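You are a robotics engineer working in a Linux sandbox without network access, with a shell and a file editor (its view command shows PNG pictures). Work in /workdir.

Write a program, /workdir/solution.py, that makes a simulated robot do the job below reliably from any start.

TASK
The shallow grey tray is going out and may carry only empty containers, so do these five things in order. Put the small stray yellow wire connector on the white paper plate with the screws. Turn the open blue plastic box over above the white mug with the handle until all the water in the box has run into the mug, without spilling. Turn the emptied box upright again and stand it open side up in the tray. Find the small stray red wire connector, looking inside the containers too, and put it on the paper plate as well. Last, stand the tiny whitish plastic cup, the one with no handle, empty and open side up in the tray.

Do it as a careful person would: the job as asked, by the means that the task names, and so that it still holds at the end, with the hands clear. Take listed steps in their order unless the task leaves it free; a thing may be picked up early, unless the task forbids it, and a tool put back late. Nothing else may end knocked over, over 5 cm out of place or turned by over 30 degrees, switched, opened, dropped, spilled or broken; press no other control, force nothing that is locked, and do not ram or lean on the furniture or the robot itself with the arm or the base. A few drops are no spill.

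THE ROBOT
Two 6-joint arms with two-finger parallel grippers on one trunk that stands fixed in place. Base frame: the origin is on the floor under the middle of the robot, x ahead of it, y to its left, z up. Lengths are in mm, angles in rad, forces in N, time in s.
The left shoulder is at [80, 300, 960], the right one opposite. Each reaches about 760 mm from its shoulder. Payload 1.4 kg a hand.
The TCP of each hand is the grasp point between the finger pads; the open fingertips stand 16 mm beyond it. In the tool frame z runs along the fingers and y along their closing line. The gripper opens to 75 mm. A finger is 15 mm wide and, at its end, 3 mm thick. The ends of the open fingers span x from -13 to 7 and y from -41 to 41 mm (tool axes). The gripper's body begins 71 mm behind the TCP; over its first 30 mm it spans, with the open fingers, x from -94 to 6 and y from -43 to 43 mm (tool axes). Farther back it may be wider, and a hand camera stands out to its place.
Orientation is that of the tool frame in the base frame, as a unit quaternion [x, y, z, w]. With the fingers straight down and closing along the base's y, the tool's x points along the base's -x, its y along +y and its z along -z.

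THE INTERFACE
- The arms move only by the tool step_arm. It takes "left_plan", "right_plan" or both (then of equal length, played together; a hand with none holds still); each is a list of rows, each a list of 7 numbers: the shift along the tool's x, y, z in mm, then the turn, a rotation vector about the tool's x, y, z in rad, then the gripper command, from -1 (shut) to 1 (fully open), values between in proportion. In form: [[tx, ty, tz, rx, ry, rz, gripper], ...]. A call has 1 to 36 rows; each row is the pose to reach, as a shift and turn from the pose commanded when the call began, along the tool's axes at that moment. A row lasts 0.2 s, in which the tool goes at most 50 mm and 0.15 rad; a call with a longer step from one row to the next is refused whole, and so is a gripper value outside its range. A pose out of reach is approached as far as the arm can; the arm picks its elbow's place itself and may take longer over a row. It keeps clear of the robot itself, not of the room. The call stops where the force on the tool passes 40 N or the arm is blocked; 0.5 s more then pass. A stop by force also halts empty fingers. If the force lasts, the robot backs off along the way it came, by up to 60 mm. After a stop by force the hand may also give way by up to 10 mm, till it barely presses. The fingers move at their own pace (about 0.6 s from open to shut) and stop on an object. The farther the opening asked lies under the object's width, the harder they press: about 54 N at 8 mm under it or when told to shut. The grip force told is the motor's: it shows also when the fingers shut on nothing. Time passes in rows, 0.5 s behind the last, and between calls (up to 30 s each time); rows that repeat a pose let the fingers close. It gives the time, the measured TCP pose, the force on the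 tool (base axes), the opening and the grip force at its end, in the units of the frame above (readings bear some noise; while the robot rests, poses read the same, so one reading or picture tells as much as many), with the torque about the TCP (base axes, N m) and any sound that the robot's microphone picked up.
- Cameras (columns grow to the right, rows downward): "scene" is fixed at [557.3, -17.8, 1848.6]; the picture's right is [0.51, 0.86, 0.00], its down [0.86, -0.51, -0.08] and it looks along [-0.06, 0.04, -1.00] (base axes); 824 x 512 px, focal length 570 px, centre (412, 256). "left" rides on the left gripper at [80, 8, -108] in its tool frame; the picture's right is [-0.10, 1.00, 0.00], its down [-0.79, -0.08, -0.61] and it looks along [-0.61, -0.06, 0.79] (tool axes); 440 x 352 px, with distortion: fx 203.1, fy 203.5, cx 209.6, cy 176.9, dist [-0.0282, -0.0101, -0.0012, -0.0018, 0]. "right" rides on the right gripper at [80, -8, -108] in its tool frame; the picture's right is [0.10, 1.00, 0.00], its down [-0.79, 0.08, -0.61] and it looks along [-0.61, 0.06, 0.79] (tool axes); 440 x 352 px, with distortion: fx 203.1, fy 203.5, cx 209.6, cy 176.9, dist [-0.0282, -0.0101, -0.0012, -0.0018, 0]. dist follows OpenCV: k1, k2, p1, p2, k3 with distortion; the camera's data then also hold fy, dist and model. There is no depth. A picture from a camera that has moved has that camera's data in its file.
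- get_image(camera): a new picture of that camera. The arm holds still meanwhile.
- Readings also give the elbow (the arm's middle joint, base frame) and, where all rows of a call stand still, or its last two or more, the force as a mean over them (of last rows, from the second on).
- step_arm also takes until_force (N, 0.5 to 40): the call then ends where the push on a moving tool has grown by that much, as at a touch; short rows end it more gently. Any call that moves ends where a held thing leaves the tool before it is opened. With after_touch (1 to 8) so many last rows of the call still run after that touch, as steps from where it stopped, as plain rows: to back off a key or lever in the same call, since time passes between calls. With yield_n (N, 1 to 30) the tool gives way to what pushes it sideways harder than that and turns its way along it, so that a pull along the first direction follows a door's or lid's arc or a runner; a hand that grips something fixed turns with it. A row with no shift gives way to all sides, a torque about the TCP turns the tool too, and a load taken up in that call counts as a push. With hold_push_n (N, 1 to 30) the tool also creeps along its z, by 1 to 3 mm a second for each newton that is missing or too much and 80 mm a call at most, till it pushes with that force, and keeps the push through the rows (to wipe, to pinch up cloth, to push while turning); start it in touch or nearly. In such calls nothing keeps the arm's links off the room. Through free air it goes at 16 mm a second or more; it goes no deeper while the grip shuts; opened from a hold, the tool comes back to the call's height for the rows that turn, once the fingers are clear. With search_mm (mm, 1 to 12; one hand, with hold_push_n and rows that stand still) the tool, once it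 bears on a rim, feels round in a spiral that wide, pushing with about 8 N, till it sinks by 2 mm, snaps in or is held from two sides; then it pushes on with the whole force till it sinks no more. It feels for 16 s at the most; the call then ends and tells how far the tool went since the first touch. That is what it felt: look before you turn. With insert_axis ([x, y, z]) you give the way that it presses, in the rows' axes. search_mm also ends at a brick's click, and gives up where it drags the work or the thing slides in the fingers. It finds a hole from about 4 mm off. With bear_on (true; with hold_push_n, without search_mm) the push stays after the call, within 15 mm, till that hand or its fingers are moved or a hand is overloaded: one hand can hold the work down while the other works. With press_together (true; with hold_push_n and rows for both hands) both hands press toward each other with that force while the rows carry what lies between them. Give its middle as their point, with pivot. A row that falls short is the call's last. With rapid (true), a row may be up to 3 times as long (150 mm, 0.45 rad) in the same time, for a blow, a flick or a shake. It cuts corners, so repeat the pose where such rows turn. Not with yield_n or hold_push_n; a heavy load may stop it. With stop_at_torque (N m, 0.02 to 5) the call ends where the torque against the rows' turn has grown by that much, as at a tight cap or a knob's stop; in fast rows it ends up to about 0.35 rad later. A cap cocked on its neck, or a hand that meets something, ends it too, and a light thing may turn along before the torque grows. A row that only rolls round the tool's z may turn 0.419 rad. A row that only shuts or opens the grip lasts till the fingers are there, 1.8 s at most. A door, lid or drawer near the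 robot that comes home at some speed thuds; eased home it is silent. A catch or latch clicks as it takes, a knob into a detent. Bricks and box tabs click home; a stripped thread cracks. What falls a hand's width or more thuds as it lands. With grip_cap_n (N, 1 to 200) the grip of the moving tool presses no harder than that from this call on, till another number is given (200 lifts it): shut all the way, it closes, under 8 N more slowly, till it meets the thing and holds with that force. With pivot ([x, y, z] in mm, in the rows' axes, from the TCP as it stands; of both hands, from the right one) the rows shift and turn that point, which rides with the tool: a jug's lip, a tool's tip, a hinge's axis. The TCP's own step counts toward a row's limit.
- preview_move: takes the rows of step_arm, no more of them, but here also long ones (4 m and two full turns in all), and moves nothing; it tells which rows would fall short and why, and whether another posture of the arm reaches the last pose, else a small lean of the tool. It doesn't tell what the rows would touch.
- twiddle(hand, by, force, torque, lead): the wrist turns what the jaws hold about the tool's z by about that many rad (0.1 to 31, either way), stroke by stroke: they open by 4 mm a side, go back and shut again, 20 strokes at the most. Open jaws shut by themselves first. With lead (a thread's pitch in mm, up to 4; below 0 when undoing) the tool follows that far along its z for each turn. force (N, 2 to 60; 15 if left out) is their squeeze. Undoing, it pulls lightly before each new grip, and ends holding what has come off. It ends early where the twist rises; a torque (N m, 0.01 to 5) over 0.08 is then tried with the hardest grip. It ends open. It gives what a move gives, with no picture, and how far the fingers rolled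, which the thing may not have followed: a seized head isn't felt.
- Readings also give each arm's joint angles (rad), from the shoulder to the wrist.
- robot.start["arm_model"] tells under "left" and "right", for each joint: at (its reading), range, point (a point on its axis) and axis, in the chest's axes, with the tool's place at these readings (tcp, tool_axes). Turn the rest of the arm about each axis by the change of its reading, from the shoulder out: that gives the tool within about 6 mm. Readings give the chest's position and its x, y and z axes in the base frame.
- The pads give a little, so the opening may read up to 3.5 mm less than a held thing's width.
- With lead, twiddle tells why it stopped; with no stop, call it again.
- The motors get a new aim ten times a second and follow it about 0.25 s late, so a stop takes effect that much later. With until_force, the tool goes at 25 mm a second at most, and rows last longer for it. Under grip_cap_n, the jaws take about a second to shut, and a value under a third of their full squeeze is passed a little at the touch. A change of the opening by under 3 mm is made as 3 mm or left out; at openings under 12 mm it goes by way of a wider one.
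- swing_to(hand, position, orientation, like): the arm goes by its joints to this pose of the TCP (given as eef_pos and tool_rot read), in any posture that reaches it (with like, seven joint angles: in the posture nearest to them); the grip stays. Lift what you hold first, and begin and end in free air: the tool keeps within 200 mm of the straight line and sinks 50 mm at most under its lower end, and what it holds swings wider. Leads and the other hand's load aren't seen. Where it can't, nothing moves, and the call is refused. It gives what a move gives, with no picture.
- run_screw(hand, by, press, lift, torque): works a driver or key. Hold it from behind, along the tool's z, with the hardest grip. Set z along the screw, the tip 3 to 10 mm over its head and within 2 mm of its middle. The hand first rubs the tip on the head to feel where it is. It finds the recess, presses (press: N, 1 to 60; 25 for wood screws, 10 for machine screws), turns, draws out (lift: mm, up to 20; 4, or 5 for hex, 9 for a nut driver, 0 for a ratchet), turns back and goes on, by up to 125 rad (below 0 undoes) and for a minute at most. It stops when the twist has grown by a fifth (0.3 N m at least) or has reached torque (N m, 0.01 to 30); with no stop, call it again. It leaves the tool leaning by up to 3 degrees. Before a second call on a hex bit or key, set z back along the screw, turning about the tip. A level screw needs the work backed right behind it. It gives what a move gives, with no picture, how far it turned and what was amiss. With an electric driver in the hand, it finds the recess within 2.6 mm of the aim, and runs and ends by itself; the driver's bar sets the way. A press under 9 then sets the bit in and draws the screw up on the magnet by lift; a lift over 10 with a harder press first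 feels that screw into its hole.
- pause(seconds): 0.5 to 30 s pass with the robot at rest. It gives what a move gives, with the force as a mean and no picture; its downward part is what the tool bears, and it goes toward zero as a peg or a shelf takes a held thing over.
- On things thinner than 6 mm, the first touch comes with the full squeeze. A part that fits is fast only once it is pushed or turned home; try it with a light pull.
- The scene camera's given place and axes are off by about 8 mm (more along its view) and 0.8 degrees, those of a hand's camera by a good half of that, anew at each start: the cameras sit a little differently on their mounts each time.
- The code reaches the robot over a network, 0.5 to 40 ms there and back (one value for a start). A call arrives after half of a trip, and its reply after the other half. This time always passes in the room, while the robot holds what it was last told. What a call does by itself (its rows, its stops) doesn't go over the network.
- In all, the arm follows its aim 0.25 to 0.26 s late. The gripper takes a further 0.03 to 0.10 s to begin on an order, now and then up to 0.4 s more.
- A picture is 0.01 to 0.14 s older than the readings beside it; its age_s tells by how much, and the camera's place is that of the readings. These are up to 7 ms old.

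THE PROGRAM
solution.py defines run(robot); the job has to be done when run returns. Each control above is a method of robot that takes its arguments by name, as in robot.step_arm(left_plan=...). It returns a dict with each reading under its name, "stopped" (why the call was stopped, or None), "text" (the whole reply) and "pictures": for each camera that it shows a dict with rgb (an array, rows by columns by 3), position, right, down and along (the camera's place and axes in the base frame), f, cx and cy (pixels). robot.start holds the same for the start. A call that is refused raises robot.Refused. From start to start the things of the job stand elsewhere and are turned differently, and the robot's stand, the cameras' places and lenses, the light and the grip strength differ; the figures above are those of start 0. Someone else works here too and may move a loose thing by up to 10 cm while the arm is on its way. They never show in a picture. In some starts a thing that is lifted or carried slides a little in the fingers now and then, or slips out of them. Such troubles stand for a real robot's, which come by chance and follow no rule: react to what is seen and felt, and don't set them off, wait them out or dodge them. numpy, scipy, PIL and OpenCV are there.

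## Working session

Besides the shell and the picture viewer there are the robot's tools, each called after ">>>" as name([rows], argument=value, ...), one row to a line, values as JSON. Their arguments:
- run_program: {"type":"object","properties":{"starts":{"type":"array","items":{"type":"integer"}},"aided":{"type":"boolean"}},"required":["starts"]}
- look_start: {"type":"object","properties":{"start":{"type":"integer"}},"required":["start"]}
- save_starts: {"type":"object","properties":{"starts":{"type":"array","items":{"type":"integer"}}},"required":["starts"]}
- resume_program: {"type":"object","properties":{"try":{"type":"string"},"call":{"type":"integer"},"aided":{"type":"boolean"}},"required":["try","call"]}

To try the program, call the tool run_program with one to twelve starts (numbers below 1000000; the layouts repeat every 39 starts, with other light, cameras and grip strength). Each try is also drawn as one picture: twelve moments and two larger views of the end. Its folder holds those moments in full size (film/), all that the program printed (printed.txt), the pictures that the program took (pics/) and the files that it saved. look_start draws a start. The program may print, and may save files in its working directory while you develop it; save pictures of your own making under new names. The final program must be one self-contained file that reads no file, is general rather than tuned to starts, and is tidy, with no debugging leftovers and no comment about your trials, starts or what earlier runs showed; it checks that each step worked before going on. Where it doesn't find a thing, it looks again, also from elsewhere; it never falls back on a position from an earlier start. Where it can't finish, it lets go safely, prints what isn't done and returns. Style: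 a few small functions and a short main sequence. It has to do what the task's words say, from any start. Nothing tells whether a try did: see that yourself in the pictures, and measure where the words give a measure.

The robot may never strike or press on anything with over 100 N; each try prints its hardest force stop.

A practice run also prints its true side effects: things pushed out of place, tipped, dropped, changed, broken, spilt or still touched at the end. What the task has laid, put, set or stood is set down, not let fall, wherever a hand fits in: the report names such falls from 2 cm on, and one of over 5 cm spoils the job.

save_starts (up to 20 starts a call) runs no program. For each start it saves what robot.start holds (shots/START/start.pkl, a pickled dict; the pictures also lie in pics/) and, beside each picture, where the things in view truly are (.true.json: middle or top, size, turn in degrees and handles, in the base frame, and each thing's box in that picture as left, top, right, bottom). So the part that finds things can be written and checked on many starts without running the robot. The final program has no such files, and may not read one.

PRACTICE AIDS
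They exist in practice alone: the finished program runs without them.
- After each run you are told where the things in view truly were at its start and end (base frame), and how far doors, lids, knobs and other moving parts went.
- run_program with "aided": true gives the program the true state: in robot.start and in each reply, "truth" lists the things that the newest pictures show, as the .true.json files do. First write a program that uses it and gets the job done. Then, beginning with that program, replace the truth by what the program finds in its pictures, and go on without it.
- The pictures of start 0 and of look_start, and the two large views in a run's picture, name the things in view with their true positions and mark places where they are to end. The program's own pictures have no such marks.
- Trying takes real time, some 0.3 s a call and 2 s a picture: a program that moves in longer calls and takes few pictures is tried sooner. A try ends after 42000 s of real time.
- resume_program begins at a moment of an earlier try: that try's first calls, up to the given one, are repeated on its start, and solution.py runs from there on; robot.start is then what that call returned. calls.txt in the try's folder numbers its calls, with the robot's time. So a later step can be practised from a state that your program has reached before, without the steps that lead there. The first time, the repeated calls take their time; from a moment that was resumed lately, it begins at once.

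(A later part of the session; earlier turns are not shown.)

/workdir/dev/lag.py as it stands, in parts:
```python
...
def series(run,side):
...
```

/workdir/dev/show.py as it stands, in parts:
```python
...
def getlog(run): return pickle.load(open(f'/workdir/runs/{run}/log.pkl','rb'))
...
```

```bash
cd /workdir; cat src/20_vision.py src/25_track.py src/30_hand.py src/38_drift.py
```

```text
# ---------------------------------------------------------------- pictures

def sample(image, uv):
    """Interpolated values of an image at any array of pixel places; zero outside."""
    flat = uv.reshape(-1, 2).astype(np.float32)
    grid = np.concatenate([flat, np.zeros((-len(flat) % 512, 2), np.float32)]).reshape(-1, 512, 2)
    values = cv2.remap(image, grid, None, cv2.INTER_LINEAR) if len(flat) else image[:0]
    return values.reshape((-1,) + image.shape[2:])[:len(flat)].reshape(uv.shape[:-1] + image.shape[2:])


def blur(image, sigma):
    return cv2.GaussianBlur(image.astype(np.float32), (0, 0), sigma)


def edge_field(rgb, sigma):
    """Edge strength (0 to 1) times the cosine and sine of twice the edge's normal direction."""
    image = blur(np.sqrt(rgb.astype(np.float32) + 4), sigma)
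    gx, gy = (cv2.Sobel(image, -1, *order) * (0.5 + sigma) / 8 for order in ((1, 0), (0, 1)))
    field = np.dstack([(gx * gx - gy * gy).sum(2), 2 * (gx * gy).sum(2)])
    strength = np.sqrt(norm(field))[..., None] + 1e-6
    return (field / strength / (strength + 1.2)).astype(np.float32)


def doubled(tangent):
    """The direction of a tangent in the picture, in the terms of edge_field."""
    x, y = unit(tangent).T
    return np.c_[y * y - x * x, -2 * x * y].astype(np.float32)


class View:
    """A picture with its camera. `free` marks the pixels that the robot's own hand does not cover."""

    def __init__(self, picture):
        axes = np.array([picture['right'], picture['down'], picture['along']]).T
        self.pose = frame(picture['position'], spin(rotvec(axes)))
        self.rgb = np.asarray(picture['rgb'])
        self.focal = np.array([picture['f'], picture.get('fy', picture['f'])])
        self.centre = np.array([picture['cx'], picture['cy']]) - 0.5
        self.dist = np.asarray(picture.get('dist', np.zeros(5)), float)
        self.free = np.ones(self.rgb.shape[:2], np.float32)
        self.fields = {}

    @property
    def eye(self):
        return self.pose[:3, 3]

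    def project(self, points):
        local = (points - self.eye) @ self.pose[:3, :3]
        x, y = (local[..., i] / np.maximum(local[..., 2], 1) for i in (0, 1))
        k1, k2, p1, p2, k3 = self.dist
        r = np.minimum(x * x + y * y, 3)
        uv = np.stack([x * k + 2 * p1 * x * y + p2 * (r + 2 * x * x), y * k + p1 * (r + 2 * y * y) + 2 * p2 * x * y], -1)
        return np.clip(uv * self.focal + self.centre, -2000, 2000)

    def rays(self, uv):
        flat = ((uv - self.centre) / self.focal).reshape(-1, 1, 2)
        flat = cv2.undistortPoints(flat, np.eye(3), self.dist).reshape(uv.shape)
        return np.concatenate([flat, np.ones(uv.shape[:-1] + (1,))], -1) @ self.pose[:3, :3].T

    def at_height(self, uv, z):
        rays = self.rays(np.asarray(uv, float))
        return self.eye + rays * ((z - self.eye[2]) / np.minimum(rays[..., 2:], -0.02))

    def shows(self, points):
        return sample(self.free, self.project(points)) > 0.99

    def edges(self, sigma):
        if sigma not in self.fields:
            self.fields[sigma] = edge_field(self.rgb, sigma)
        return self.fields[sigma]

    def cover(self, points, margin=4, mask=None):
        """Takes the picture of a convex body out of the free pixels, or out of another mask."""
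        points = points[(points - self.eye) @ self.pose[:3, 2] > 5]
        if len(points):
            hull, mask = cv2.convexHull(np.round(self.project(points)).astype(np.int32)), self.free if mask is None else mask
            cv2.fillConvexPoly(mask, hull, 0)
            cv2.polylines(mask, [hull], True, 0, 2 * margin + 1)

    def uncovered(self, things, margin=2):
        """The free pixels that show none of these things."""
        mask = self.free.copy()
        for name, pose in things.items():
            self.cover(apply(pose, SHAPES[name].skin(levels=2)), margin, mask)
        return mask


def hidden(points, eye, things):
    """Which points lie behind one of the things, seen from eye."""
    result = np.zeros(len(points), bool)
    for name, pose in things.items():
        shape = SHAPES[name]
        local, target = apply(inv(pose), points), apply(inv(pose), eye[None])[0]
        way = unit(target - local)
        nearest = np.sum(([0, 0, shape.height / 2] - local) * way, 1)
        steps = np.maximum(nearest[:, None] + np.linspace(-1, 1, 15) * np.hypot(shape.reach, shape.height / 2), 0)
        inside = shape.distance(local[:, None] + steps[..., None] * way[:, None], hollow=False).min(1) < 0
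        at_rim = local + way * (shape.height - local[:, 2:]) / np.maximum(way[:, 2:], 0.01)
        result |= np.where(shape.distance(local, hollow=False) > 1.5, inside, shape.beside(at_rim) > 2)
    return result


def outline(view, name, pose, others):
    """Points and tangents of the edges of a thing that this view should show."""
    points, tangents = SHAPES[name].edges(apply(inv(pose), view.eye[None])[0])
    points, tangents = apply(pose, points), tangents @ pose[:3, :3].T
    keep = view.shows(points) & ~hidden(points, view.eye, {n: p for n, p in others.items() if n != name})
    return points[keep], tangents[keep]


def flow(view, points, pivot):
    """Pixel motion of points (n, 2, 6) for a shift and a turn about pivot."""
    moves = [np.broadcast_to(e, points.shape) for e in np.eye(3)] + [np.cross(e, points - pivot) for e in np.eye(3)]
    here = view.project(points)
    return np.stack([(view.project(points + 1e-3 * move) - here) * 1e3 for move in moves], -1)


class EdgeCue:
    """Scores small rigid motions of model edges by how well they then lie on the picture's edges."""

    def __init__(self, view, points, tangents, pivot):
        self.view, self.uv, self.flow = view, view.project(points), flow(view, points, pivot)
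        step = view.project(points + tangents) - self.uv
        self.direction, self.weight = doubled(step), np.clip(norm(step), 0.15, 1).astype(np.float32)

    def matches(self, changes, scale):
        uv = self.uv + (changes @ self.flow.reshape(-1, 6).T).reshape(len(changes), -1, 2)
        field = sample(self.view.edges(max(scale, 0.8)), uv)
        return np.maximum(field[..., 0] * self.direction[:, 0] + field[..., 1] * self.direction[:, 1], 0)

    def score(self, changes, scale):
        return self.matches(changes, scale) @ self.weight

    def quality(self, change):
        """The match (0 to 1) of the edges of that direction which match worst."""
        matches, angle = self.matches(change[None], 1.0)[0], np.arange(8) * np.pi / 4
        weights = self.weight * np.maximum(np.c_[np.cos(angle), np.sin(angle)] @ self.direction.T, 0)
        return np.min((weights @ matches + 4 * np.average(matches, weights=self.weight)) / (weights.sum(1) + 4))


def align(cues, spread, scales):
    """The rigid motion (shift, turn) that suits the cues best, by annealing from coarse to fine pixel scales.

    spread is the standard deviation that each of the six parts is expected to have.
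    """
    spread = np.asarray(spread, float)
    motion = np.concatenate([cue.flow for cue in cues]).reshape(-1, 6) * spread
    stiffness = motion.T @ motion / max(len(motion), 1)
    best = np.zeros((1, 6))
    trials = RNG.normal(size=(int(150 * scales[0] ** 2), 6))
    for scale in np.repeat(scales, 3):
        trials = np.concatenate([best, trials])
        scores = sum(cue.score(trials * spread, scale) for cue in cues) - 0.25 * np.sum(trials ** 2, 1)
        best = trials[np.argsort(-scores)[:int(4 + 10 * scale)]]
        steps = np.linalg.cholesky(np.linalg.inv(4 * np.eye(6) + 9 * stiffness / scale ** 2))
        trials = best[RNG.integers(len(best), size=200)] + RNG.normal(size=(200, 6)) @ steps.T
    return best[:3].mean(0) * spread


def refine(view, name, pose, others, spread, scales=(2.5, 1.5, 0.8, 0.4)):
    """Moves a thing onto its edges in the picture. Gives the new pose and the match (None if too little can show)."""
    match, spread = 0.0, np.array(spread) * [1, 1, 1, 1, 1, SHAPES[name].a > 0 or spread[3] > 0]
    for part in (scales[:-1], scales[-2:]):
        points, tangents = outline(view, name, pose, others)
        if len(points) < 20:
            return pose, None
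        cue = EdgeCue(view, points, tangents, pose[:3, 3])
        change = align([cue], spread, part)
        pose, match = nudged(pose, change), cue.quality(change)
    return pose, match


def grain(rgb):
    """The fine pattern of a picture, free of its brightness and colour cast."""
    image = np.log(rgb.astype(np.float32) + 20)
    return blur(image, 1.2) - blur(image, 4)


class GroundCue:
    """Scores small rigid motions of the bench by how well its pattern, known from above, lies in a hand picture."""
    HALF = 8

    def __init__(self, view, ground, things, pivot, reach):
        half, self.reach = self.HALF, reach
        height, width = view.free.shape
        points = view.at_height(np.dstack(np.meshgrid(np.arange(0, width, 4), np.arange(0, height, 4))) + 1.5, BENCH)
        points = cv2.resize(points, (width, height))
        uv = ground.project(points).astype(np.float32)
        usable = view.uncovered(things, 0) * cv2.remap(ground.free, uv, None, cv2.INTER_NEAREST)
        usable *= norm(points - view.eye) < min(3.2 * (view.eye[2] - BENCH), 650)
        usable = cv2.erode(usable, np.ones((2 * half + 3,) * 2), borderValue=0)
        expected, seen = grain(cv2.remap(ground.rgb, uv, None, cv2.INTER_LINEAR)), grain(view.rgb)
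        texture = np.sqrt(cv2.blur((expected ** 2).mean(2), (2 * half + 1,) * 2)) * usable
        cells = [(v, u) for v in range(0, height, 11) for u in range(0, width, 11) if texture[v, u] > 0.004]
        cells = np.array(cells, int).reshape(-1, 2)[RNG.permutation(len(cells))[:140]]
        seen = cv2.copyMakeBorder(seen, *[half + reach] * 4, cv2.BORDER_CONSTANT)
        size = 2 * (half + reach) + 1
        self.maps = np.zeros((max(len(cells), 1), 2 * reach + 1, 2 * reach + 1), np.float32)
        for i, (v, u) in enumerate(cells):
            patch = expected[v - half:v + half + 1, u - half:u + half + 1]
            self.maps[i] = cv2.matchTemplate(seen[v:v + size, u:u + size], patch, cv2.TM_CCOEFF_NORMED)
        self.maps = np.maximum(self.maps.reshape(-1, 2 * reach + 1), 0) ** 3
        self.flow = flow(view, points[cells[:, 0], cells[:, 1]], pivot)
        self.origin = np.c_[np.zeros(len(cells)), np.arange(len(cells)) * (2 * reach + 1)] + reach
        self.blurred = {}

    def score(self, changes, scale):
        if scale not in self.blurred:
            self.blurred[scale] = blur(self.maps, 0.7 * scale) * max(scale, 1) ** 0.5 if scale > 1 else self.maps
        moves = (changes @ self.flow.reshape(-1, 6).T).reshape(len(changes), -1, 2)
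        return 2.5 * sample(self.blurred[scale], self.origin + np.clip(moves, -self.reach, self.reach)).sum(1)


def track(view, ground, things, pivot, spread):
    """Corrects the pose of a hand picture's camera from the bench and the things on it. Gives the evidence."""
    wide = max(spread[:3]) > 8 or max(spread[3:]) > 0.03
    for reach, scales in ((36, (5, 3, 2, 1.2)) if wide else (16, (3, 2, 1.2)), (6, (1.2, 0.6, 0.3))):
        edges = [outline(view, name, pose, things) for name, pose in things.items() if SHAPES[name].floor]
        cues = [EdgeCue(view, *[np.concatenate(part) for part in zip(*edges)], pivot),
                GroundCue(view, ground, things, pivot, reach)]
        change = align(cues, spread, scales)
        view.pose = inv(nudged(frame(pivot), change) @ frame(-pivot)) @ view.pose
    peak = sum(cue.score(change[None], 0.8)[0] for cue in cues)
    around = change + RNG.normal(size=(60, 6)) * [4, 4, 4, 0.02, 0.02, 0.02]
    return peak - np.median(sum(cue.score(around, 0.8) for cue in cues))


# ---------------------------------------------------------------- the hand's shape (tool frame)

OPEN = 75.0
FINGER = np.array([                 # z, x from, x to, thickness
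    [15.4, -6.3, 5.6, 2.9], [5, -14.5, 6.3, 4.1], [-10, -25, 7.2, 5.6], [-25, -34, 8.1, 10], [-40, -41.6, 9.1, 15.4],
    [-58, -58, 10, 25], [-62, -90, 10, 26], [-72, -94, 10, 26], [-92, -94, 10, 15]])


def block(low, high):
    return np.array([[x, y, z] for x in (low[0], high[0]) for y in (low[1], high[1]) for z in (low[2], high[2])], float)


def finger_edges(width):
    """Points and tangents of the fingers' edges that the hand's own camera sees."""
    z, far, near, thick = FINGER[:5].T
    lines = [np.c_[far, 0 * z, z], np.c_[near, 0 * z, z], np.c_[near, thick, z]]
    lines.append(np.array([line[0] for line in lines]))
    lines = [(line + [0, width / 2, 0]) * [1, side, 1] for line in lines for side in (-1, 1)]
    points = np.concatenate([np.linspace(a, b, 8)[1:-1] for line in lines for a, b in zip(line, line[1:])])
    return points, np.repeat(unit(np.concatenate([np.diff(line, axis=0) for line in lines])), 6, axis=0)


def cover_hand(view, tool, width):
    """Marks the pixels of a hand picture that show the hand itself."""
    for side in (-1, 1):
        for part in (FINGER[:4], FINGER[3:]):
            corners = [[x, side * (width / 2 + t), z] for z, *xs, thick in part for x in xs for t in (0, thick)]
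            view.cover(apply(tool, np.array(corners)), margin=2)
    view.cover(apply(tool, block((-96, -width / 2 - 28, -92), (10, width / 2 + 28, -67))))
    view.cover(apply(tool, block((-96, -52, -150), (10, 52, -90))))


def hand_points(width):
    """Points all over the fingers, the gripper's body, the camera and the wrist."""
    z = np.array([15.4, 10, 4, -2, -8, -14, -21, -30, -40, -49, -58, -62, -72, -92])
    x0, x1, thick = (np.interp(-z, -FINGER[:, 0], FINGER[:, i]) for i in (1, 2, 3))
    points = [[x, side * (width / 2 + t), z[i]] for i in range(len(z)) for side in (-1, 1)
              for x in np.linspace(x0[i], x1[i], 2 + i // 4) for t in (0, thick[i])]
    points += [[x, y, -70] for x in (-94, -60, -27, 8) for y in (-30, -10, 10, 30)]
    points += [[x, y, -110] for x in (-94, -44, 6) for y in (-50, 50)]
    points += [[-44 + 36 * np.cos(a), 36 * np.sin(a), z] for a in np.arange(6) * np.pi / 3 for z in (-145, -190)]
    points += [[x, 0, -132] for x in (20, 45)] + list(block((70, -20, -140), (106, 20, -104)))
    return np.array(points, float)


def find_mount(views, width):
    """Where a camera truly sits on its hand, from pictures of the fingers that are posed in the tool frame."""
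    mount = views[0].pose
    for scales in ((3, 2, 1.2), (1.2, 0.6, 0.3)):
        for view in views:
            view.pose = mount
        cues = [EdgeCue(view, *finger_edges(width), np.zeros(3)) for view in views]
        mount = inv(nudged(np.eye(4), align(cues, [4, 4, 4, 0.008, 0.008, 0.008], scales))) @ mount
    return mount


class Drift:
    """Learns from the hand's pictures where the hand truly is at given joint readings.

    The model has an offset and a gain for each joint, a fixed change of pose, and a rest that is smooth in the joints.
    """
    MIDDLE = np.array([0, 0.4, 1.5, 0.8, 1.57, 0])
    PRIOR = np.r_[[0.03] * 6, [0.015] * 6, 9, 9, 4, [0.02] * 3]
    REST = np.array([1.5, 1.5, 1.5, 0.005, 0.005, 0.005])

    def __init__(self, link):
        self.link, self.terms = link, np.zeros(18)
        self.q, self.seen, self.weights = np.zeros((0, 6)), np.zeros((0, 4, 4)), np.zeros((0, 6))

    def likeness(self, q):
        return np.exp(-0.5 * np.sum((q[..., None, :] - self.q) ** 2, -1) / 0.35 ** 2)

    def trend(self, q, terms):
        return nudged(self.link.forward(q + terms[:6] + terms[6:12] * (q - self.MIDDLE)), terms[12:])

    def pose(self, q):
        return nudged(self.trend(q, self.terms), self.likeness(q) @ self.weights)

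    def joints(self, pose, exact=True):
        """The joint readings at which the hand truly has these poses."""
        def undo(rest):
            q = self.link.inverse(nudged(pose, -self.terms[12:] - rest))
            return (q - self.terms[:6] + self.terms[6:12] * self.MIDDLE) / (1 + self.terms[6:12])
        q = undo(0)
        return undo(self.likeness(q) @ self.weights) if exact else q

    def learn(self, q, pose):
        self.q, self.seen = np.r_[self.q, [q]], np.r_[self.seen, [pose]]
        covariance = self.likeness(self.q) + 0.2 * np.eye(len(self.q))
        whiten = inv(np.linalg.cholesky(covariance))

        def misfit(scaled):
            return np.r_[(whiten @ gap(self.trend(self.q, scaled * self.PRIOR), self.seen) / self.REST).ravel(), scaled]

        self.terms = least_squares(misfit, self.terms / self.PRIOR, max_nfev=6).x * self.PRIOR
        self.weights = np.linalg.solve(covariance, gap(self.trend(self.q, self.terms), self.seen))
```

```bash
cd /workdir; cat src/27_find.py; cat dev/harness.py dev/hooks.py dev/build.py
```

```text
# ---------------------------------------------------------------- finding things

CELL = 2.0
GRID = np.dstack(np.meshgrid(np.arange(200, 790, CELL), np.arange(-440, 500, CELL)))
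LID = Shape(0, 0, 28.5, 28.5, 122, wall=6)
LOOKS = {       # the outline from above, its colour, the band inside the rim that has it, the weight of edges around it
    'plate': (SHAPES['plate'], 'pale', (4, 50), 0), 'tray': (SHAPES['tray'], 'grey', (4, 30), 0),
    'box': (SHAPES['box'], 'blue', (1, 5), 0), 'mug': (SHAPES['mug'], 'neutral', (1, 30), 0),
    'can': (LID, 'bench', (-8, -1), 0), 'cup': (SHAPES['cup'], 'pale', (2, 10), -1.0)}


def ramp(value, low, high):
    return np.clip((value - low) / (high - low), 0, 1)


def tints(rgb, white):
    """How much (0 to 1) each pixel has each of the colours that matter."""
    r, g, b = np.moveaxis(np.log((rgb + 10.0) / (white + 10.0)).astype(np.float32), -1, 0)
    neutral = ramp(r - b, 0.2, 0.08) * ramp(b - r, 0.5, 0.3)
    wood = ramp(r - b, 0.08, 0.18) * ramp(r, -0.45, -0.25) * ramp(r - g, 0.55, 0.35)
    return {'neutral': neutral, 'pale': neutral * ramp(g, -0.6, -0.3), 'grey': neutral * ramp(g, -0.2, -0.4),
            'blue': ramp(b - r, 0.35, 0.7), 'fiery': ramp(r - g, 0.4, 0.8), 'red': ramp(r - g, 0.4, 0.8) * ramp(g - b, 0.35, 0.2),
            'yellow': ramp(g - b, 0.25, 0.7) * ramp(r - g, 0.6, 0.4) * ramp(r - g, -0.1, 0),
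            'bench': np.maximum(wood, ramp(g, -0.3, -0.1))}


def grid_at(height):
    return np.dstack([GRID, np.full(GRID.shape[:2], BENCH + height)])


def mean_over(image, kernel, weight=1.0):
    return cv2.filter2D(image, -1, kernel * weight / kernel.sum())


def search(view, name, colours, things):
    """The likeliest pose of a container in a picture, where no other thing stands, and its score."""
    shape, colour, (near, deep), busy = LOOKS[name]
    uv = view.project(grid_at(shape.height))
    field, tint = edge_field(sample(view.rgb, uv), 0.9), sample(colours[colour], uv)
    others = [n for n in things if n != name and n in LOOKS and name != GOALS.get(n) and n != GOALS.get(name)]
    room = sample(view.uncovered({n: things[n] for n in others}), uv)
    if name in things:
        room *= 1 + (norm(GRID - things[name][:2, 3]) < 6)          # where it stood, it most likely still stands
    half = int(shape.reach / CELL) + 6
    x, y = np.meshgrid(*[np.arange(-half, half + 1) * CELL] * 2)
    found = []
    for angle in np.radians(np.arange(0, 180, 6) if shape.a else [0]):
        side = shape.beside(np.dstack([x, y, np.full_like(x, shape.height)]) @ about('z', angle))
        down, right = np.gradient(side / CELL)
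        rim = np.exp(-((side + shape.wall / 2) / (1.2 + shape.wall / 2)) ** 2)
        arcs = [rim] if shape.a else [rim * (np.cos(np.arctan2(y, x) - k * np.pi / 4) > 0.9) for k in range(8)]
        score = np.array([mean_over(field[..., 0], arc, right ** 2 - down ** 2) + mean_over(field[..., 1], arc, 2 * right * down)
                          for arc in arcs])
        score = score.mean(0) - 0.7 * score.std(0)
        if busy:
            score += mean_over(norm(field), (side > 4) & (side < 9), busy)
            score += mean_over(sample(colours['red'], uv), side < -14, 0.3)
        score *= mean_over(tint, (-side > near) & (-side < deep)) * room
        at = np.unravel_index(score.argmax(), score.shape)
        found.append((score[at], frame([*GRID[at], BENCH], about('z', angle))))
    return max(found, key=lambda entry: entry[0])


def find_handle(view, mug, colours):
    """The pose of the mug's handle: the colourless bar that stands out from it."""
    poses = frame(mug[:3, 3], about('z', np.radians(np.arange(0, 360, 3)))) @ frame([56, 0, 0])
    ridge = np.array([[-11, 0, 79], [-5, 0, 80], [1, 0, 79], [7, 0, 76], [12, 0, 71]])

    def along(image, y):
        return sample(image, view.project(apply(poses, ridge + [0, y, 0])))

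    direction = doubled(view.project(poses[:, :3, 3]) - view.project(mug[:3, 3]))[:, None]
    left, right = (np.maximum(np.sum(along(view.edges(0.8), y) * direction, -1), 0.05).mean(1) for y in (-7, 7))
    body, beside = along(colours['neutral'], 0).mean(1), (along(colours['neutral'], -14) + along(colours['neutral'], 14)).mean(1)
    return poses[np.argmax(left * right * (body + 0.2) * (2.5 - beside))]


def find_screws(view, plate):
    """Points of the plate's floor, in its own frame, that are darker than their surroundings."""
    floor = np.c_[np.mgrid[-74:75:3, -74:75:3].reshape(2, -1).T, np.full(2500, 8)]
    floor, green = floor[norm(floor[:, :2]) < 74], view.rgb[..., 1].astype(np.float32) + 1
    shade = green / cv2.morphologyEx(green, cv2.MORPH_CLOSE, np.ones((9, 9)))
    return floor[sample(shade, view.project(apply(plate, floor))) < 0.7]


def find_spot(view, name, colours, things):
    """Where a connector's colour is strongest as a small spot of its own, after that strength."""
    uv = view.project(grid_at(15))
    usable = view.uncovered({n: p for n, p in things.items() if n == 'can'})
    tint, around = (sample(colours[colour] * usable, uv) for colour in (name, 'fiery' if name == 'red' else name))
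    score = blur(tint, 4 / CELL) - 1.5 * np.maximum(blur(around, 14 / CELL) - 0.15, 0)
    at = np.unravel_index(score.argmax(), score.shape)
    return score[at], frame([*GRID[at], BENCH])


def holders(pose, things):
    """The names of the containers in or on which a pose lies."""
    return [name for name, base in things.items() if SHAPES[name].floor and within(base, name, pose, -8)]


def grounded(pose, things):
    """The pose at the height of what lies under it."""
    return shifted(pose, (BENCH + sum(SHAPES[name].floor for name in holders(pose, things)) - pose[2, 3]) * UP)


def fit_connector(view, tint, pose, things):
    """Fits a connector's silhouette, standing or lying, to its colour near a pose in a hand picture.

    Gives the new pose, the match (None if too little of it can show), and whether it lies.
    """
    free = view.uncovered({n: p for n, p in things.items() if n == 'can'})
    for name in set(holders(pose, things)) - {'plate'}:
        walls = np.ones_like(free)
        view.cover(apply(things[name], SHAPES[name].ring(SHAPES[name].height, 1.5)[0]), 0, walls)
        free *= 1 - walls
    shifts = np.c_[np.mgrid[-14:14.1:0.7, -14:14.1:0.7].reshape(2, -1).T, np.zeros(41 * 41)]
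    middle, uv = view.project(pose[:3, 3] + 8 * UP), view.project(pose[:3, 3] + 8 * UP + shifts)
    turns = about('z', np.radians(np.arange(0, 360, 10)))
    rests, fits = [np.eye(4), *(frame(turn=turns) @ frame([-12, 0, 6], about('y', np.pi / 2)))], []
    for rest in rests:
        body = view.project(apply(rest, CONNECTOR.skin(levels=2)) + pose[:3, 3]) - middle + 45
        stamp = cv2.fillConvexPoly(np.zeros((91, 91), np.float32), cv2.convexHull(np.round(body).astype(np.int32)), 1)
        coloured, shown = (sample(cv2.filter2D(image, -1, stamp), uv) for image in (tint * free, free))
        score = (2 * coloured - shown) * (0.85 if fits else 1) * (1 - (norm(shifts) / 45) ** 2)
        at = score.argmax()
        fits.append((score[at], len(fits), shifts[at], coloured[at] / (shown[at] + 1), shown[len(shown) // 2] / stamp.sum()))
    _, index, shift, match, _ = max(fits, key=lambda entry: entry[0])
    turn = turns[index - 1] if index else pose[:3, :3]
    return frame(pose[:3, 3] + shift, turn), match if fits[0][-1] > 0.35 else None, index > 0


SLIDE = np.array([1, 1, 0, 0, 0, 0.02])     # the spread of a thing that stands on the bench, per mm of doubt
WIDE = (5, 3, 1.5, 0.8, 0.4)                # pixel scales for a thing that may be well off


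class Bench:
    """What is known of the bench: where the things stand, and how its top looks from above.

    `unseen` names the things that the last survey missed, `lying` the connectors that lie on their sides.
    """

    def __init__(self, robot):
        self.robot, self.things, self.unseen, self.lying, self.pours = robot, {}, set(), set(), 0
        view = View(robot.get_image(camera='scene')['pictures']['scene'])
        plate = search(view, 'plate', tints(view.rgb, np.percentile(view.rgb, 95, (0, 1))), {})[1]
        self.white = np.median(sample(view.rgb, view.project(apply(plate, SHAPES['plate'].ring(19, 10)[0]))), 0)
        rise = refine(view, 'plate', plate, {}, [3, 3, 20, 0, 0, 0])[0][2, 3] - BENCH
        view.pose = shifted(view.pose, -rise * UP)                  # the plate's known size gives the camera's height
        for name in ('plate', 'tray', 'box', 'mug', 'cup', 'can'):
            self.find(view, name)
        colours = tints(view.rgb, self.white)
        top = cv2.morphologyEx((colours['bench'] > 0.5).astype(np.uint8), cv2.MORPH_OPEN, np.ones((7, 7)))
        glove = cv2.morphologyEx((colours['fiery'] > 0.3).astype(np.uint8), cv2.MORPH_OPEN, np.ones((3, 3)))
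        self.ground, self.top = view, np.maximum(top, 1 - view.uncovered(self.things, 8))
        view.free = (cv2.dilate(top, np.ones((15, 15))) > cv2.dilate(glove, np.ones((5, 5)))) * view.uncovered(self.things)

    def survey(self, arms):
        """Finds anew, from above, all the things that the arms do not hold."""
        self.view = View(self.robot.get_image(camera='scene')['pictures']['scene'])
        self.view.pose, held = self.ground.pose, [arm.load for arm in arms]
        for arm in arms:
            arm.mask(self.view)
        self.unseen = {name for name in (*LOOKS, *CONNECTORS) if name not in held and not self.find(self.view, name)}

    def find(self, view, name):
        """Searches the whole bench for a thing in one picture. Gives whether it is there."""
        colours, others = tints(view.rgb, self.white), without(self.things, name, *CONNECTORS)
        score, pose = (find_spot if name in CONNECTORS else search)(view, name, colours, self.things)
        pose = grounded(pose, others) if name in GOALS else pose
        if name in CONNECTORS:
            if score < 0.3:
                return False
            if name in self.lying and name in self.things and norm(gap(pose, self.things[name])[:2]) < 7:
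                return True
            self.lying.discard(name)
        elif name == 'can':
            if score < 0.09:
                return False
        else:
            pose, match = refine(view, name, pose, others, 3 * SLIDE)
            if score < 0.02 or not match or match < 0.25:
                return False
        self.things[name] = pose
        if name == 'mug':
            self.things['handle'] = find_handle(view, pose, colours)
        if name == 'plate':
            self.screws = find_screws(view, pose)
        return True

    def check(self, view, name):
        """Corrects a thing's pose from a hand picture; fails if the thing is not as it was thought to be."""
        old, lay = self.things[name], name in self.lying
        if name in CONNECTORS:
            pose, match, lies = fit_connector(view, ramp(tints(view.rgb, self.white)[name], 0.1, 0.5), old, self.things)
        else:
            (pose, match), lies = refine(view, name, old, self.things, 6 * SLIDE, WIDE), False
        if match is None:
            return
        if match < (0.45 if name in CONNECTORS else 0.22):
            raise Failed(f'the {name} is not where it was')
        self.things[name] = pose
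        self.lying = self.lying - {name} | ({name} if lies else set())
        if lies != lay or norm(gap(old, pose)[:2]) > (12 if name in GOALS else 20) or abs(np.sin(gap(old, pose)[5])) > 0.4:
            raise Failed(f'the {name} has moved')

    def box_blueness(self):
        """How blue the middle of the box's floor looks from above; water makes it grey."""
        middle = apply(self.things['box'], np.c_[np.mgrid[-20:21:4, -6:7:3].reshape(2, -1).T, np.full(55, 45)])
        return np.median(sample(tints(self.view.rgb, self.white)['blue'], self.view.project(middle)))
import pickle,time,traceback,functools,re
import numpy as np
import sol
from truth import true_things
np.set_printoptions(precision=1,suppress=True,linewidth=200)
LOG=[]; STATE={}
class Tap:
    def __init__(s,robot): s._r=robot; s.start=robot.start; s.Refused=robot.Refused; LOG.append(('start',{},robot.start))
    def __getattr__(s,k):
        f=getattr(s._r,k)
        def call(**kw):
            r=f(**kw); LOG.append((k,kw,r)); STATE['n']=STATE.get('n',0)+1
            if 'time' in r: STATE['t']=r['time']
            if 'truth' in r: STATE['truth']=r['truth']
            odd=[l for l in r['text'].split('\n') if not re.match(r'(time|left|right|chest|taken)[_ :]?',l) or 'reach' in l]
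            if odd or r.get('stopped'): say('  !',r.get('stopped'),odd,show=True)
            return r
        return call
TXT=[]
def say(*a,show=False):
    line=' '.join(map(str,('%d %.0f'%(STATE.get('n',0),STATE.get('t',0)),*a))); TXT.append(line)
    if show: print(line)
def mark(kind,**kw): LOG.append(('mark',kind,kw))
def wrap(owner,name,after):
    f=getattr(owner,name)
    @functools.wraps(f)
    def g(*a,**k):
        r=f(*a,**k); after(r,*a,**k); return r
    setattr(owner,name,g)
def install():
    import hooks; hooks.install(sol,wrap,say,mark,STATE,LOG)
def run(robot,main=None):
    t0=time.time(); LOG.clear(); STATE.clear(); TXT.clear(); sol.print=lambda *a: say(*a,show=True)
    if not getattr(sol,'_hooked',0): install(); sol._hooked=1
    try: (main or sol.run)(Tap(robot))
    except Exception: traceback.print_exc(limit=-4)
    say('real %.0f'%(time.time()-t0),show=True); open('trace.txt','w').write('\n'.join(TXT)+'\n'); pickle.dump(LOG,open('log.pkl','wb'))
import numpy as np,copy
def install(S,wrap,say,mark,STATE,LOG):
    def r1(a,n=0): return '('+' '.join('%.*f'%(n,x) for x in a)+')'
    wrap(S,'track',lambda r,*a,**k: STATE.update(ev=r))
    wrap(S,'refine',lambda r,*a,**k: STATE.update(match=r[1]))
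    wrap(S,'fit_connector',lambda r,*a,**k: STATE.update(match=r[1],lies=r[2]))
    wrap(S,'search',lambda r,*a,**k: STATE.update(score=r[0]))
    wrap(S,'find_spot',lambda r,*a,**k: STATE.update(score=r[0],match=None))
    f2=lambda m: '-' if m is None else '%.2f'%m
    old=S.Arm.locate
    def locate(arm,view,q,bench):
        T=arm.drift.pose(q); r=old(arm,view,q,bench); e=S.gap(T,arm.drift.pose(q)); ev=STATE['ev']
        say(' look',arm.side[0],round(ev),r1(e[:3],1),'%.1f'%np.degrees(S.norm(e[3:])),'w',arm.width)
        mark('look',side=arm.side,tool=arm.drift.pose(q),cam=view.pose.copy(),things=dict(bench.things),load=arm.load,held=arm.held,width=arm.width,q=q,ev=ev,n=STATE.get('n'),truth=STATE.get('truth'),white=bench.white,mount=arm.mount,lying=set(bench.lying),de=e)
        return r
    S.Arm.locate=locate
    oldg=S.Arm.gauge
    def gauge(arm,view,th):
        h=arm.held; r=oldg(arm,view,th)
        if arm.load in S.LOOKS:
            e=S.gap(h,arm.held); say('  gauge',f2(STATE['match']),r1(e[:3],1),r1(np.degrees(e[3:]),1),'tilt %.0f'%np.degrees(S.tilt(arm.pose@arm.held)))
            mark('gauge',side=arm.side,tool=arm.pose,cam=arm.pose@arm.mount,things=dict(STATE['bench'].things),load=arm.load,held=arm.held,before=h,width=arm.width,n=STATE.get('n'),mount=arm.mount,match=STATE['match'])
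        return r
    S.Arm.gauge=gauge
    old2=S.Bench.check
    def check(b,view,name):
        p=b.things[name]; STATE['lies']=False
        try: return old2(b,view,name)
        finally:
            e=S.gap(p,b.things[name]); say('  check',name,f2(STATE['match']),r1(e[:2],1),'%.1f'%np.degrees(e[5]),'LIES'*STATE['lies']); mark('check',name=name,match=STATE['match'],e=e,n=STATE.get('n'))
    S.Bench.check=check
    oldf=S.Bench.find
    def find(b,view,name):
        p=b.things.get(name); STATE['match']=None; r=oldf(b,view,name); d=0 if p is None or not r else S.norm(S.gap(p,b.things[name])[:2])
        STATE.setdefault('finds',[]).append('%s %.2f/%s%s%s'%(name[:3],STATE['score'],f2(STATE['match']),'' if r else ' UNSEEN',' MOVED %.0f'%d if d>3 else '')); mark('find',name=name,ok=r,score=STATE['score'],match=STATE['match'],d=d,n=STATE.get('n')); return r
    S.Bench.find=find
    olds=S.Bench.survey
    def survey(b,*a):
        STATE['bench']=b; STATE['finds']=[]; olds(b,*a); say('SURVEY',', '.join(STATE['finds']),'blue %.2f'%b.box_blueness() if 'box' in b.things else '')
        mark('survey',things=dict(b.things),n=STATE.get('n'),cam=b.view.pose,white=b.white,truth=STATE.get('truth'),screws=b.screws)
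    S.Bench.survey=survey
    wrap(S.Arm,'slide',lambda r,arm,goal,*a,**k: say(' slide',r1(S.gap(goal,arm.pose)[:3],1),'F',r1(LOG[-1][2][arm.side+'_ft_force'])))
    wrap(S.Arm,'fingers',lambda r,arm,*a,**k: say(' fingers',a,arm.width,LOG[-1][2][arm.side+'_gripper_force']))
    oldp=S.pick
    def pick(plan,name,bench):
        h=plan.hold; say('PICK',name,plan.arm.side,'%.1f'%plan.cost,None if h is None else r1(np.degrees([np.arctan2(-h[0,1],h[1,1]),np.arcsin(h[2,0]),np.arcsin(h[2,1])])),'open',plan.grip.opening); return oldp(plan,name,bench)
    S.pick=pick
import glob,sys
def source(upto='99'):
    return ''.join(open(f).read() for f in sorted(glob.glob('/workdir/src/[0-9]*.py')) if f.split('/')[-1][:2]<=upto)
if __name__=='__main__':
    open('/workdir/dev/sol.py','w').write(source())
    if len(sys.argv)>1: open('/workdir/solution.py','w').write(source())
```

```bash
cd /workdir; cat dev/plan_t.py dev/lag.py dev/show.py; ls dev runs; ls /tmp/B*.pkl | wc -l
```

```text
from truth import *; from common import *
import pickle,time,sol,os,sys
np.set_printoptions(precision=1,suppress=True,linewidth=200)
class R:
    def __init__(s,st): s.start=st
    def get_image(s,camera): return s.start
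def desc(h):
    return 'turn %4.0f lean %3.0f roll %3.0f'%(np.degrees(np.arctan2(-h[0,1],h[1,1])),np.degrees(np.arcsin(h[2,0])),np.degrees(np.arcsin(h[2,1])))
def get(n):
    s,t=load(n); th=true_things(t); f=f'/tmp/bench{n}.pkl'
    if not os.path.exists(f):
        b=Bench(R(s)); pickle.dump(apply(inv(th['plate'])@b.things['plate']@frame(inv(b.things['plate'])[:3,:3]@(th['plate'][:3,3]-b.things['plate'][:3,3])),b.screws),open(f,'wb'))
    b=Bench.__new__(Bench); b.things=th; b.lying=set(); b.screws=pickle.load(open(f,'rb')); return b,Arm(R(s),'left'),Arm(R(s),'right')
if __name__=='__main__':
  for n in map(int,sys.argv[1:]) if len(sys.argv)>1 else range(39):
    b,L,Rr=get(n); t0=time.time(); line=f'{n:2d}'
    for name,arm in(('yellow',Rr),('box',L),('red',Rr),('cup',Rr)):
        c,g,h=best_hold(arm,name,b,name=='box')
        if h is None: line+=f' | {name} NONE({len(holds(arm,name,b))})'; b.things.pop(name); continue
        c2,p=best_spot(arm,name,g,h,spots(name,b),b.things); line+=f' | {name[0]}{"W" if g is END_WALL else ""} {c:.1f}({c2:.1f}) {desc(h)[15:18]}'
        if name=='box': c3,po=best_pour(arm,h,b.things); line+=f' pour {c3:.1f} {np.degrees(po).round().astype(int).tolist()}'
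        b.things[name]=p
    print(line,'%.0fs'%(time.time()-t0))
from show import *
from scipy.spatial.transform import Rotation as Ro
def series(run,side):
    L=getlog(run); st=L[0][2]; link=Linkage(st,side)
    rd=lambda r: frame(r[side+'_eef_pos'],Ro.from_quat(r[side+'_tool_rot']).as_matrix())
    cmd=rd(st); out=[]; n=0; q0=link.inverse(cmd); qc0=q0
    for k,a,r in L[1:]:
        if k=='mark': continue
        n+=1
        if k=='step_arm' and side+'_plan' in a:
            rows=np.array(a[side+'_plan']); path=link.inverse(cmd@frame(rows[:,:3],spin(rows[:,3:6]))); cmd=cmd@frame(rows[-1,:3],spin(rows[-1,3:6])); q=link.inverse(rd(r))
            out.append(dict(n=n,rows=len(rows),path=np.r_[[qc0],path],qc=path[-1],q=q,q0=q0,qc0=qc0,tool=rd(r))); q0=q; qc0=path[-1]
    return out
if __name__=='__main__':
    np.set_printoptions(precision=2,suppress=True,linewidth=200,formatter={'float':lambda x:'%6.2f'%x})
    for s in series(sys.argv[1],sys.argv[2]):
        if int(sys.argv[3])<=s['n']<=int(sys.argv[4]): print('%3d %2d'%(s['n'],s['rows']),'dcmd',np.degrees(s['qc']-s['qc0']).clip(-9,9),'dq',np.degrees(s['q']-s['q0']).clip(-9,9),'lag',np.degrees(s['qc']-s['q']))
import sys
from truth import *; from common import *
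np.set_printoptions(precision=1,suppress=True,linewidth=200)
def getlog(run): return pickle.load(open(f'/workdir/runs/{run}/log.pkl','rb'))
def pics(L):
    n=0; out={}
    for k,a,r in L[1:]:
        if k=='mark': continue
        n+=1
        if k=='get_image': out[n]=(a['camera'],r)
    return out
def looks(L): return {r['n']:r for k,a,r in L if k=='mark' and a in('gauge','look')}
def lookview(m,P):
    v=View(P[m['n']][1]['pictures'][m['side']]); v.pose=m['cam']; cover_hand(v,m['tool'],m['width']); return v
if __name__=='__main__':
    L=getlog(sys.argv[1]); P=pics(L); K=looks(L); ims=[]; sc=float(sys.argv[2])
    for n in map(int,sys.argv[3:]):
        c,r=P[n]; im=r['pictures'][c]['rgb']
        if c=='scene':
            v=View(r['pictures'][c]); G=np.dstack(np.meshgrid(np.linspace(250,760,352),np.linspace(-270,370,440),indexing='ij')); im=sample(v.rgb,v.project(np.dstack([G,np.full(G.shape[:2],800)])))
        im=cv2.resize(im,None,fx=sc,fy=sc,interpolation=cv2.INTER_CUBIC)
        if n in K and c!='scene':
            m=K[n]; th=dict(m['things'])
            if m['load']: th[m['load']]=m['tool']@m['held']
            im=draw(lookview(m,P),th,sc,im=im)
        ims.append(label(im,n))
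    montage(ims,max(1,int(1800/(440*sc))),'../out/a.png')
dev:
__pycache__
ana.py
build.py
common.py
crop.py
errm.py
exp.py
fing.py
gt.py
harness.py
hooks.py
kin.py
lag.py
plan_t.py
scene_poses.pkl
show.py
sol.py
study.py
study2.py
t.py
trk.py
truth.py

runs:
003_start0
004_start0
005_start0
006_start0
007_start0
007_start3
008_start0
009_start1
009_start11
009_start4
010_start41
010_start44
010_start45
010_start46
010_start47
010_start48
010_start49
010_start51
010_start52
010_start53
010_start66
010_start76
39
```

```bash
cd /workdir; cat runs/010_start53/trace.txt | sed -n 1,80p; cd dev; python3 lag.py 010_start53 left 44 60
```

```text
11 11  look l 121 (0.1 4.5 4.7) 2.7 w 75.0
11 11  look r 208 (-5.9 -4.6 2.1) 5.2 w 75.0
12 11 SURVEY pla 1.23/0.65, tra 1.07/0.63, box 0.85/0.58, mug 1.00/0.54, can 0.51/-, cup 0.47/0.42, yel 0.64/-, red 0.67/- blue 0.00
12 11 PICK yellow right 0.6 (-0 -36 0) open 25
14 26  look r 173 (8.8 6.8 -3.2) 1.8 w 24.5
14 26   check yellow 0.89 (2.1 0.0) 0.0 
18 32  slide (0.6 2.1 1.0) F (1 0 -1)
19 32  look r 150 (-0.2 -0.1 -0.6) 0.3 w 24.5
19 32   check yellow 0.88 (0.7 0.0) 0.0 
23 38  slide (-0.8 -0.3 -0.3) F (2 2 -1)
24 40  fingers (0, 15) 12.7 12.5
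25 42  slide (0.1 -0.9 -0.8) F (1 0 -2)
26 42  look r 190 (-0.6 0.3 -0.0) 0.1 w 12.7
28 45  look r 126 (-0.6 6.6 1.0) 0.8 w 12.7
28 45   check plate 0.47 (-6.0 -3.6) 0.0 
29 48  slide (-0.0 -0.8 -0.5) F (-1 -0 1)
30 48  look r 49 (-2.0 0.8 1.6) 1.3 w 12.7
30 48   check plate 0.40 (0.5 -0.6) 0.0 
31 50  slide (1.4 0.7 0.2) F (4 3 2)
32 51  fingers (25,) 24.7 0.0
33 54  slide (-1.5 -1.1 -6.0) F (2 0 -2)
35 59 SURVEY pla 1.16/0.65 MOVED 7, tra 1.07/0.63, box 0.85/0.58, mug 1.00/0.54, can 0.51/-, cup 0.46/0.43, yel 0.71/- MOVED 3, red 0.66/- blue 0.00
35 59 PICK box left 6.2 (-0 -50 0) open 75.0
37 67  look l 153 (2.1 -2.5 -5.8) 0.6 w 75.0
37 67   check box 0.41 (0.4 0.2) -0.6 
38 69  slide (-0.1 -1.1 0.1) F (1 1 2)
39 69  look l 165 (-0.0 0.1 0.1) 0.1 w 75.0
39 69   check box 0.38 (0.0 -0.9) -1.0 
40 72  slide (0.1 1.4 -0.4) F (1 -1 2)
41 73  fingers (0, 200) 56.5 50.8
42 76  slide (-5.2 1.4 -8.6) F (0 0 -4)
43 76   gauge 0.68 (-1.1 0.6 -0.3) (-1.8 0.4 -0.2) tilt 3
43 76  look l 77 (-0.4 -0.6 -0.4) 0.1 w 56.5
46 85   gauge 0.59 (-0.9 -0.6 2.7) (1.5 -5.3 -0.1) tilt 5
46 85  look l 102 (-2.7 -0.5 -0.9) 2.4 w 56.5
46 85   check mug - (0.0 0.0) 0.0 
48 88  slide (1.0 0.3 -0.1) F (-7 2 -2)
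50 94   gauge 0.48 (-0.0 0.0 2.4) (0.2 -3.4 0.3) tilt 27
50 94  look l 121 (1.6 0.5 0.3) 0.5 w 56.5
50 94   check mug 0.23 (-1.5 -3.6) 0.0 
52 98  slide (-83.3 26.2 -110.5) F (-5 2 2)
54 104   gauge 0.46 (0.1 0.5 -0.3) (-0.4 0.0 0.4) tilt 68
54 104  look l 94 (2.3 1.2 3.9) 0.6 w 56.5
56 111   gauge 0.50 (-0.8 -2.4 0.6) (2.3 -0.4 0.9) tilt 96
56 111  look l 103 (-0.3 -2.3 2.6) 0.9 w 56.3
58 124   ! None ["left hand out of reach, approached as far as the arm can: row 22 (row 22: the arm can't take that pose from this posture; short by 3.0 mm and 0.07 rad)"]
58 124 real 837
 44 36 dcmd [ -7.28   9.00  -9.00  -2.61  -9.00  -9.00] dq [ -7.11   9.00  -9.00  -2.94  -9.00  -9.00] lag [ -0.25   0.42  -1.05   0.19  -0.47  -0.64]
 45  4 dcmd [ -0.30   4.74  -6.99   4.69  -3.38  -4.25] dq [ -0.30   4.70  -7.20   5.02  -3.15  -4.37] lag [ -0.26   0.46  -0.84  -0.14  -0.70  -0.52]
 47  7 dcmd [  1.89   2.60  -6.96   6.39   6.48  -0.87] dq [  1.37   2.69  -6.88   6.52   5.43  -1.27] lag [  0.26   0.38  -0.92  -0.27   0.35  -0.13]
 48  2 dcmd [  0.22  -0.20  -0.13  -0.60   0.55   0.92] dq [  0.20  -0.05   0.04  -0.52   0.64   0.47] lag [  0.29   0.23  -1.09  -0.35   0.25   0.32]
 49 24 dcmd [  7.07   5.78  -9.00   9.00   9.00  -9.00] dq [  6.97   6.67  -9.00   9.00   9.00  -9.00] lag [  0.39  -0.65   1.28  -1.33   0.97  -0.30]
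 51 13 dcmd [  1.27   6.81   2.02   9.00   3.68   1.91] dq [  1.42   6.08   4.04   9.00   4.53   1.15] lag [  0.24   0.08  -0.75   2.10   0.11   0.47]
 52  2 dcmd [ -0.36   2.33  -1.26   2.51  -1.29   0.07] dq [ -0.07   0.86  -1.49   3.34  -0.51   0.42] lag [ -0.05   1.55  -0.52   1.28  -0.67   0.11]
 53 25 dcmd [  7.76   5.24   2.21  -2.39   9.00  -9.00] dq [  7.68   3.98   0.20  -1.35   9.00  -7.88] lag [  0.03   2.82   1.49   0.23  -2.26  -1.60]
 55 28 dcmd [  5.87   6.88   4.48  -5.82   9.00  -9.00] dq [  4.93   4.15   3.42  -9.00   9.00  -9.00] lag [  0.98   5.55   2.55   4.04  -6.74  -4.52]
 57 36 dcmd [  3.46   7.08  -9.00  -9.00   9.00  -9.00] dq [  4.01   9.00  -7.90  -9.00   9.00  -9.00] lag [  0.43   2.19   1.16   2.52  -4.40  -0.94]
 58 36 dcmd [ -9.00  -9.00  -9.00   9.00  -9.00   9.00] dq [ -9.00  -4.98  -9.00   9.00  -9.00   9.00] lag [-12.35  -7.87 -12.31   4.26 -51.23  17.38]
```

```bash
cd /workdir; tail -32 runs/010_start44/trace.txt; ls runs/010_start44 runs/010_start44/film; cat runs/010_start44/printed.txt | tail -30
```

```text
63 131   gauge 0.68 (-8.2 -0.5 -4.2) (-0.2 -1.6 0.4) tilt 1
63 131  look l 115 (0.4 0.3 -0.1) 0.1 w 56.2
63 131   check tray 0.42 (-0.2 0.1) -0.0 
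64 133  slide (2.1 2.0 12.4) F (-2 -0 7)
65 134  fingers (75.0,) 74.9 0.1
66 136  slide (-1.4 1.4 -5.0) F (-0 1 -3)
68 141 SURVEY pla 1.05/0.61, tra 0.78/0.55, box 0.90/0.47 MOVED 5, mug 1.05/0.48, can 0.65/-, cup 0.34/0.42, yel 0.69/-, red 0.63/- blue 0.87
68 141 PICK red right 2.4 (90 -32 0) open 25
70 150  look r 184 (4.0 0.1 2.8) 1.1 w 25.0
70 150   check red 0.87 (0.7 -1.4) 0.0 
73 155  slide (-0.1 0.2 -0.6) F (-3 -1 0)
74 155  look r 144 (-0.2 0.3 0.4) 0.2 w 25.0
74 155   check red 0.94 (0.0 -3.5) 0.0 
78 161  slide (1.5 1.7 0.8) F (1 1 2)
79 163  fingers (0, 15) 12.5 10.2
80 165  slide (-1.1 -0.9 -1.4) F (0 0 -2)
81 165  look r 142 (1.2 1.0 0.5) 0.5 w 12.5
83 170  look r 156 (0.8 0.1 0.1) 0.1 w 12.5
83 170   check plate 0.29 (-0.1 0.4) 0.0 
85 173  slide (1.0 -0.3 -0.1) F (-0 0 2)
86 173  look r 181 (-0.0 -0.0 -0.4) 0.4 w 12.5
86 173   check plate 0.49 (0.5 0.1) 0.0 
87 175  slide (0.2 0.1 0.8) F (-6 -2 2)
88 177  fingers (25,) 24.6 0.1
89 180  slide (-2.2 -0.9 -7.3) F (-4 -2 -2)
91 185 SURVEY pla 1.06/0.60, tra 0.78/0.55, box 0.91/0.47, mug 1.03/0.48, can 0.65/-, cup 0.31/0.42 MOVED 6, yel 0.71/-, red 0.71/- blue 0.85
91 185 PICK cup left 0.4 (-165 6 0) open 69
94 197  look l 167 (4.3 -1.3 -2.9) 0.5 w 69.0
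94 197   check cup 0.19 (0.0 0.0) 0.0 
94 197 Setback: the cup is not where it was.
95 202   ! None ['left hand out of reach, approached as far as the arm can: row 18 (row 18: joint 4 at its end (1 is at the shoulder); short by 10.0 mm and 0.035 rad)']
95 202 real 1221
runs/010_start44:
calls.txt
film
film.png
log.pkl
pics
printed.txt
solution.py
trace.txt

runs/010_start44/film:
00_0s.png
01_11s.png
02_25s.png
03_45s.png
04_59s.png
05_74s.png
06_101s.png
07_112s.png
08_141s.png
09_159s.png
10_180s.png
11_202s.png
94 197 Setback: the cup is not where it was.
95 202   ! None ['left hand out of reach, approached as far as the arm can: row 18 (row 18: joint 4 at its end (1 is at the shoulder); short by 10.0 mm and 0.035 rad)']
Traceback (most recent call last):
  File "/workdir/dev/sol.py", line 826, in play
    reply = self.robot.step_arm(**{self.side + '_plan': np.array(rows).tolist()}, **options)
  File "/workdir/dev/harness.py", line 12, in call
    r=f(**kw); LOG.append((k,kw,r)); STATE['n']=STATE.get('n',0)+1
Refused: row 1 steps farther than a row can; nothing moved
95 202 real 1221
```

```bash
cd /workdir/dev; cat > t.py <<'E'
from lag import *
np.set_printoptions(precision=1,suppress=True,linewidth=200,formatter={'float':lambda x:'%7.1f'%x})
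L=getlog('010_start53')
calls=[(k,a,r) for k,a,r in L[1:] if k!='mark']
for s in series('010_start53','left'):
    if 47<=s['n']<=58:
        r=calls[s['n']-1][2]
        print(s['n'],s['rows'],'cmd',np.degrees(s['qc']),'read',np.degrees(s['q']),'rob',np.degrees(np.array(r['left_joint angles'])[[0,1,3,4,5,6]]),s['tool'][:3,3],r['left_ft_force'])
        if s['n'] in(51,52): print(np.degrees(s['path']))
E
python3 t.py
```

```text
47 7 cmd [    9.5    56.8    46.7    35.5    66.2   -29.7] read [    9.2    56.4    47.6    35.8    65.9   -29.6] rob [    9.3    56.5    47.6    35.7    65.8   -29.6] [  658.7   153.6   900.4] [-9.1, 1.7, -2.2]
48 2 cmd [    9.7    56.6    46.6    34.9    66.7   -28.8] read [    9.4    56.4    47.7    35.3    66.5   -29.1] rob [    9.5    56.5    47.5    35.4    66.5   -29.2] [  660.3   152.7   901.4] [-6.6, 1.6, -1.5]
49 24 cmd [   16.8    62.4    33.9    50.4    93.8   -41.5] read [   16.4    63.0    32.6    51.7    92.8   -41.2] rob [   16.4    63.2    32.4    51.8    92.8   -41.1] [  651.7   164.3   896.1] [3.0, -0.9, 0.7]
51 13 cmd [   18.1    69.2    35.9    64.0    97.4   -39.6] read [   17.8    69.1    36.7    61.9    97.3   -40.0] rob [   17.8    69.3    36.4    61.9    97.3   -40.0] [  585.6   182.7   807.9] [7.5, -1.0, 0.1]
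[[   16.8    62.4    33.9    50.4    93.8   -41.5]
 [   16.8    62.8    36.8    50.9    93.8   -41.2]
 [   16.9    63.3    36.8    51.6    94.1   -40.8]
 [   17.1    64.1    36.7    52.8    94.5   -40.7]
 [   17.2    65.1    36.5    54.2    94.9   -40.5]
 [   17.3    66.2    36.4    55.5    95.3   -40.4]
 [   17.4    67.3    36.2    56.9    95.5   -40.3]
 [   17.4    68.4    36.1    58.2    95.6   -40.2]
 [   17.5    69.5    35.9    59.6    95.8   -40.1]
 [   17.5    70.6    35.8    60.9    95.9   -40.1]
 [   17.7    70.9    35.7    62.4    96.5   -39.9]
 [   18.0    69.3    35.9    63.6    97.2   -39.6]
 [   18.1    69.2    35.9    64.0    97.4   -39.6]
 [   18.1    69.2    35.9    64.0    97.4   -39.6]]
52 2 cmd [   17.7    71.5    34.6    66.5    96.1   -39.5] read [   17.8    70.0    35.2    65.2    96.8   -39.6] rob [   17.7    70.2    34.8    65.4    96.8   -39.7] [  575.8   184.7   805.9] [-5.4, 1.7, 2.5]
[[   18.1    69.2    35.9    64.0    97.4   -39.6]
 [   17.7    71.5    34.6    66.5    96.1   -39.5]
 [   17.7    71.5    34.6    66.5    96.1   -39.5]]
53 25 cmd [   25.5    76.8    36.9    64.1   123.9   -49.1] read [   25.4    74.0    35.4    63.9   126.2   -47.5] rob [   25.5    73.9    35.5    63.7   126.2   -47.5] [  581.0   189.9   817.0] [-7.1, 3.8, 7.4]
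55 28 cmd [   31.3    83.6    41.3    58.3   148.0   -62.3] read [   30.4    78.1    38.8    54.3   154.7   -57.8] rob [   30.4    78.4    38.3    54.6   154.7   -57.7] [  591.1   181.6   843.3] [-5.1, 6.0, 13.7]
57 36 cmd [   34.8    90.7    32.0    16.7   164.9   -90.3] read [   34.4    88.5    30.9    14.2   169.3   -89.4] rob [   34.4    88.1    32.1    12.8   169.2   -90.1] [  628.4   119.1   855.4] [2.6, -1.9, 4.3]
58 36 cmd [   11.2    75.7     4.7    70.4    70.5   -31.6] read [   23.6    83.6    17.0    66.1   121.7   -49.0] rob [   23.6    84.9    14.4    67.5   121.7   -48.9] [  612.0   185.2   803.8] [0.3, 1.0, 5.0]
```

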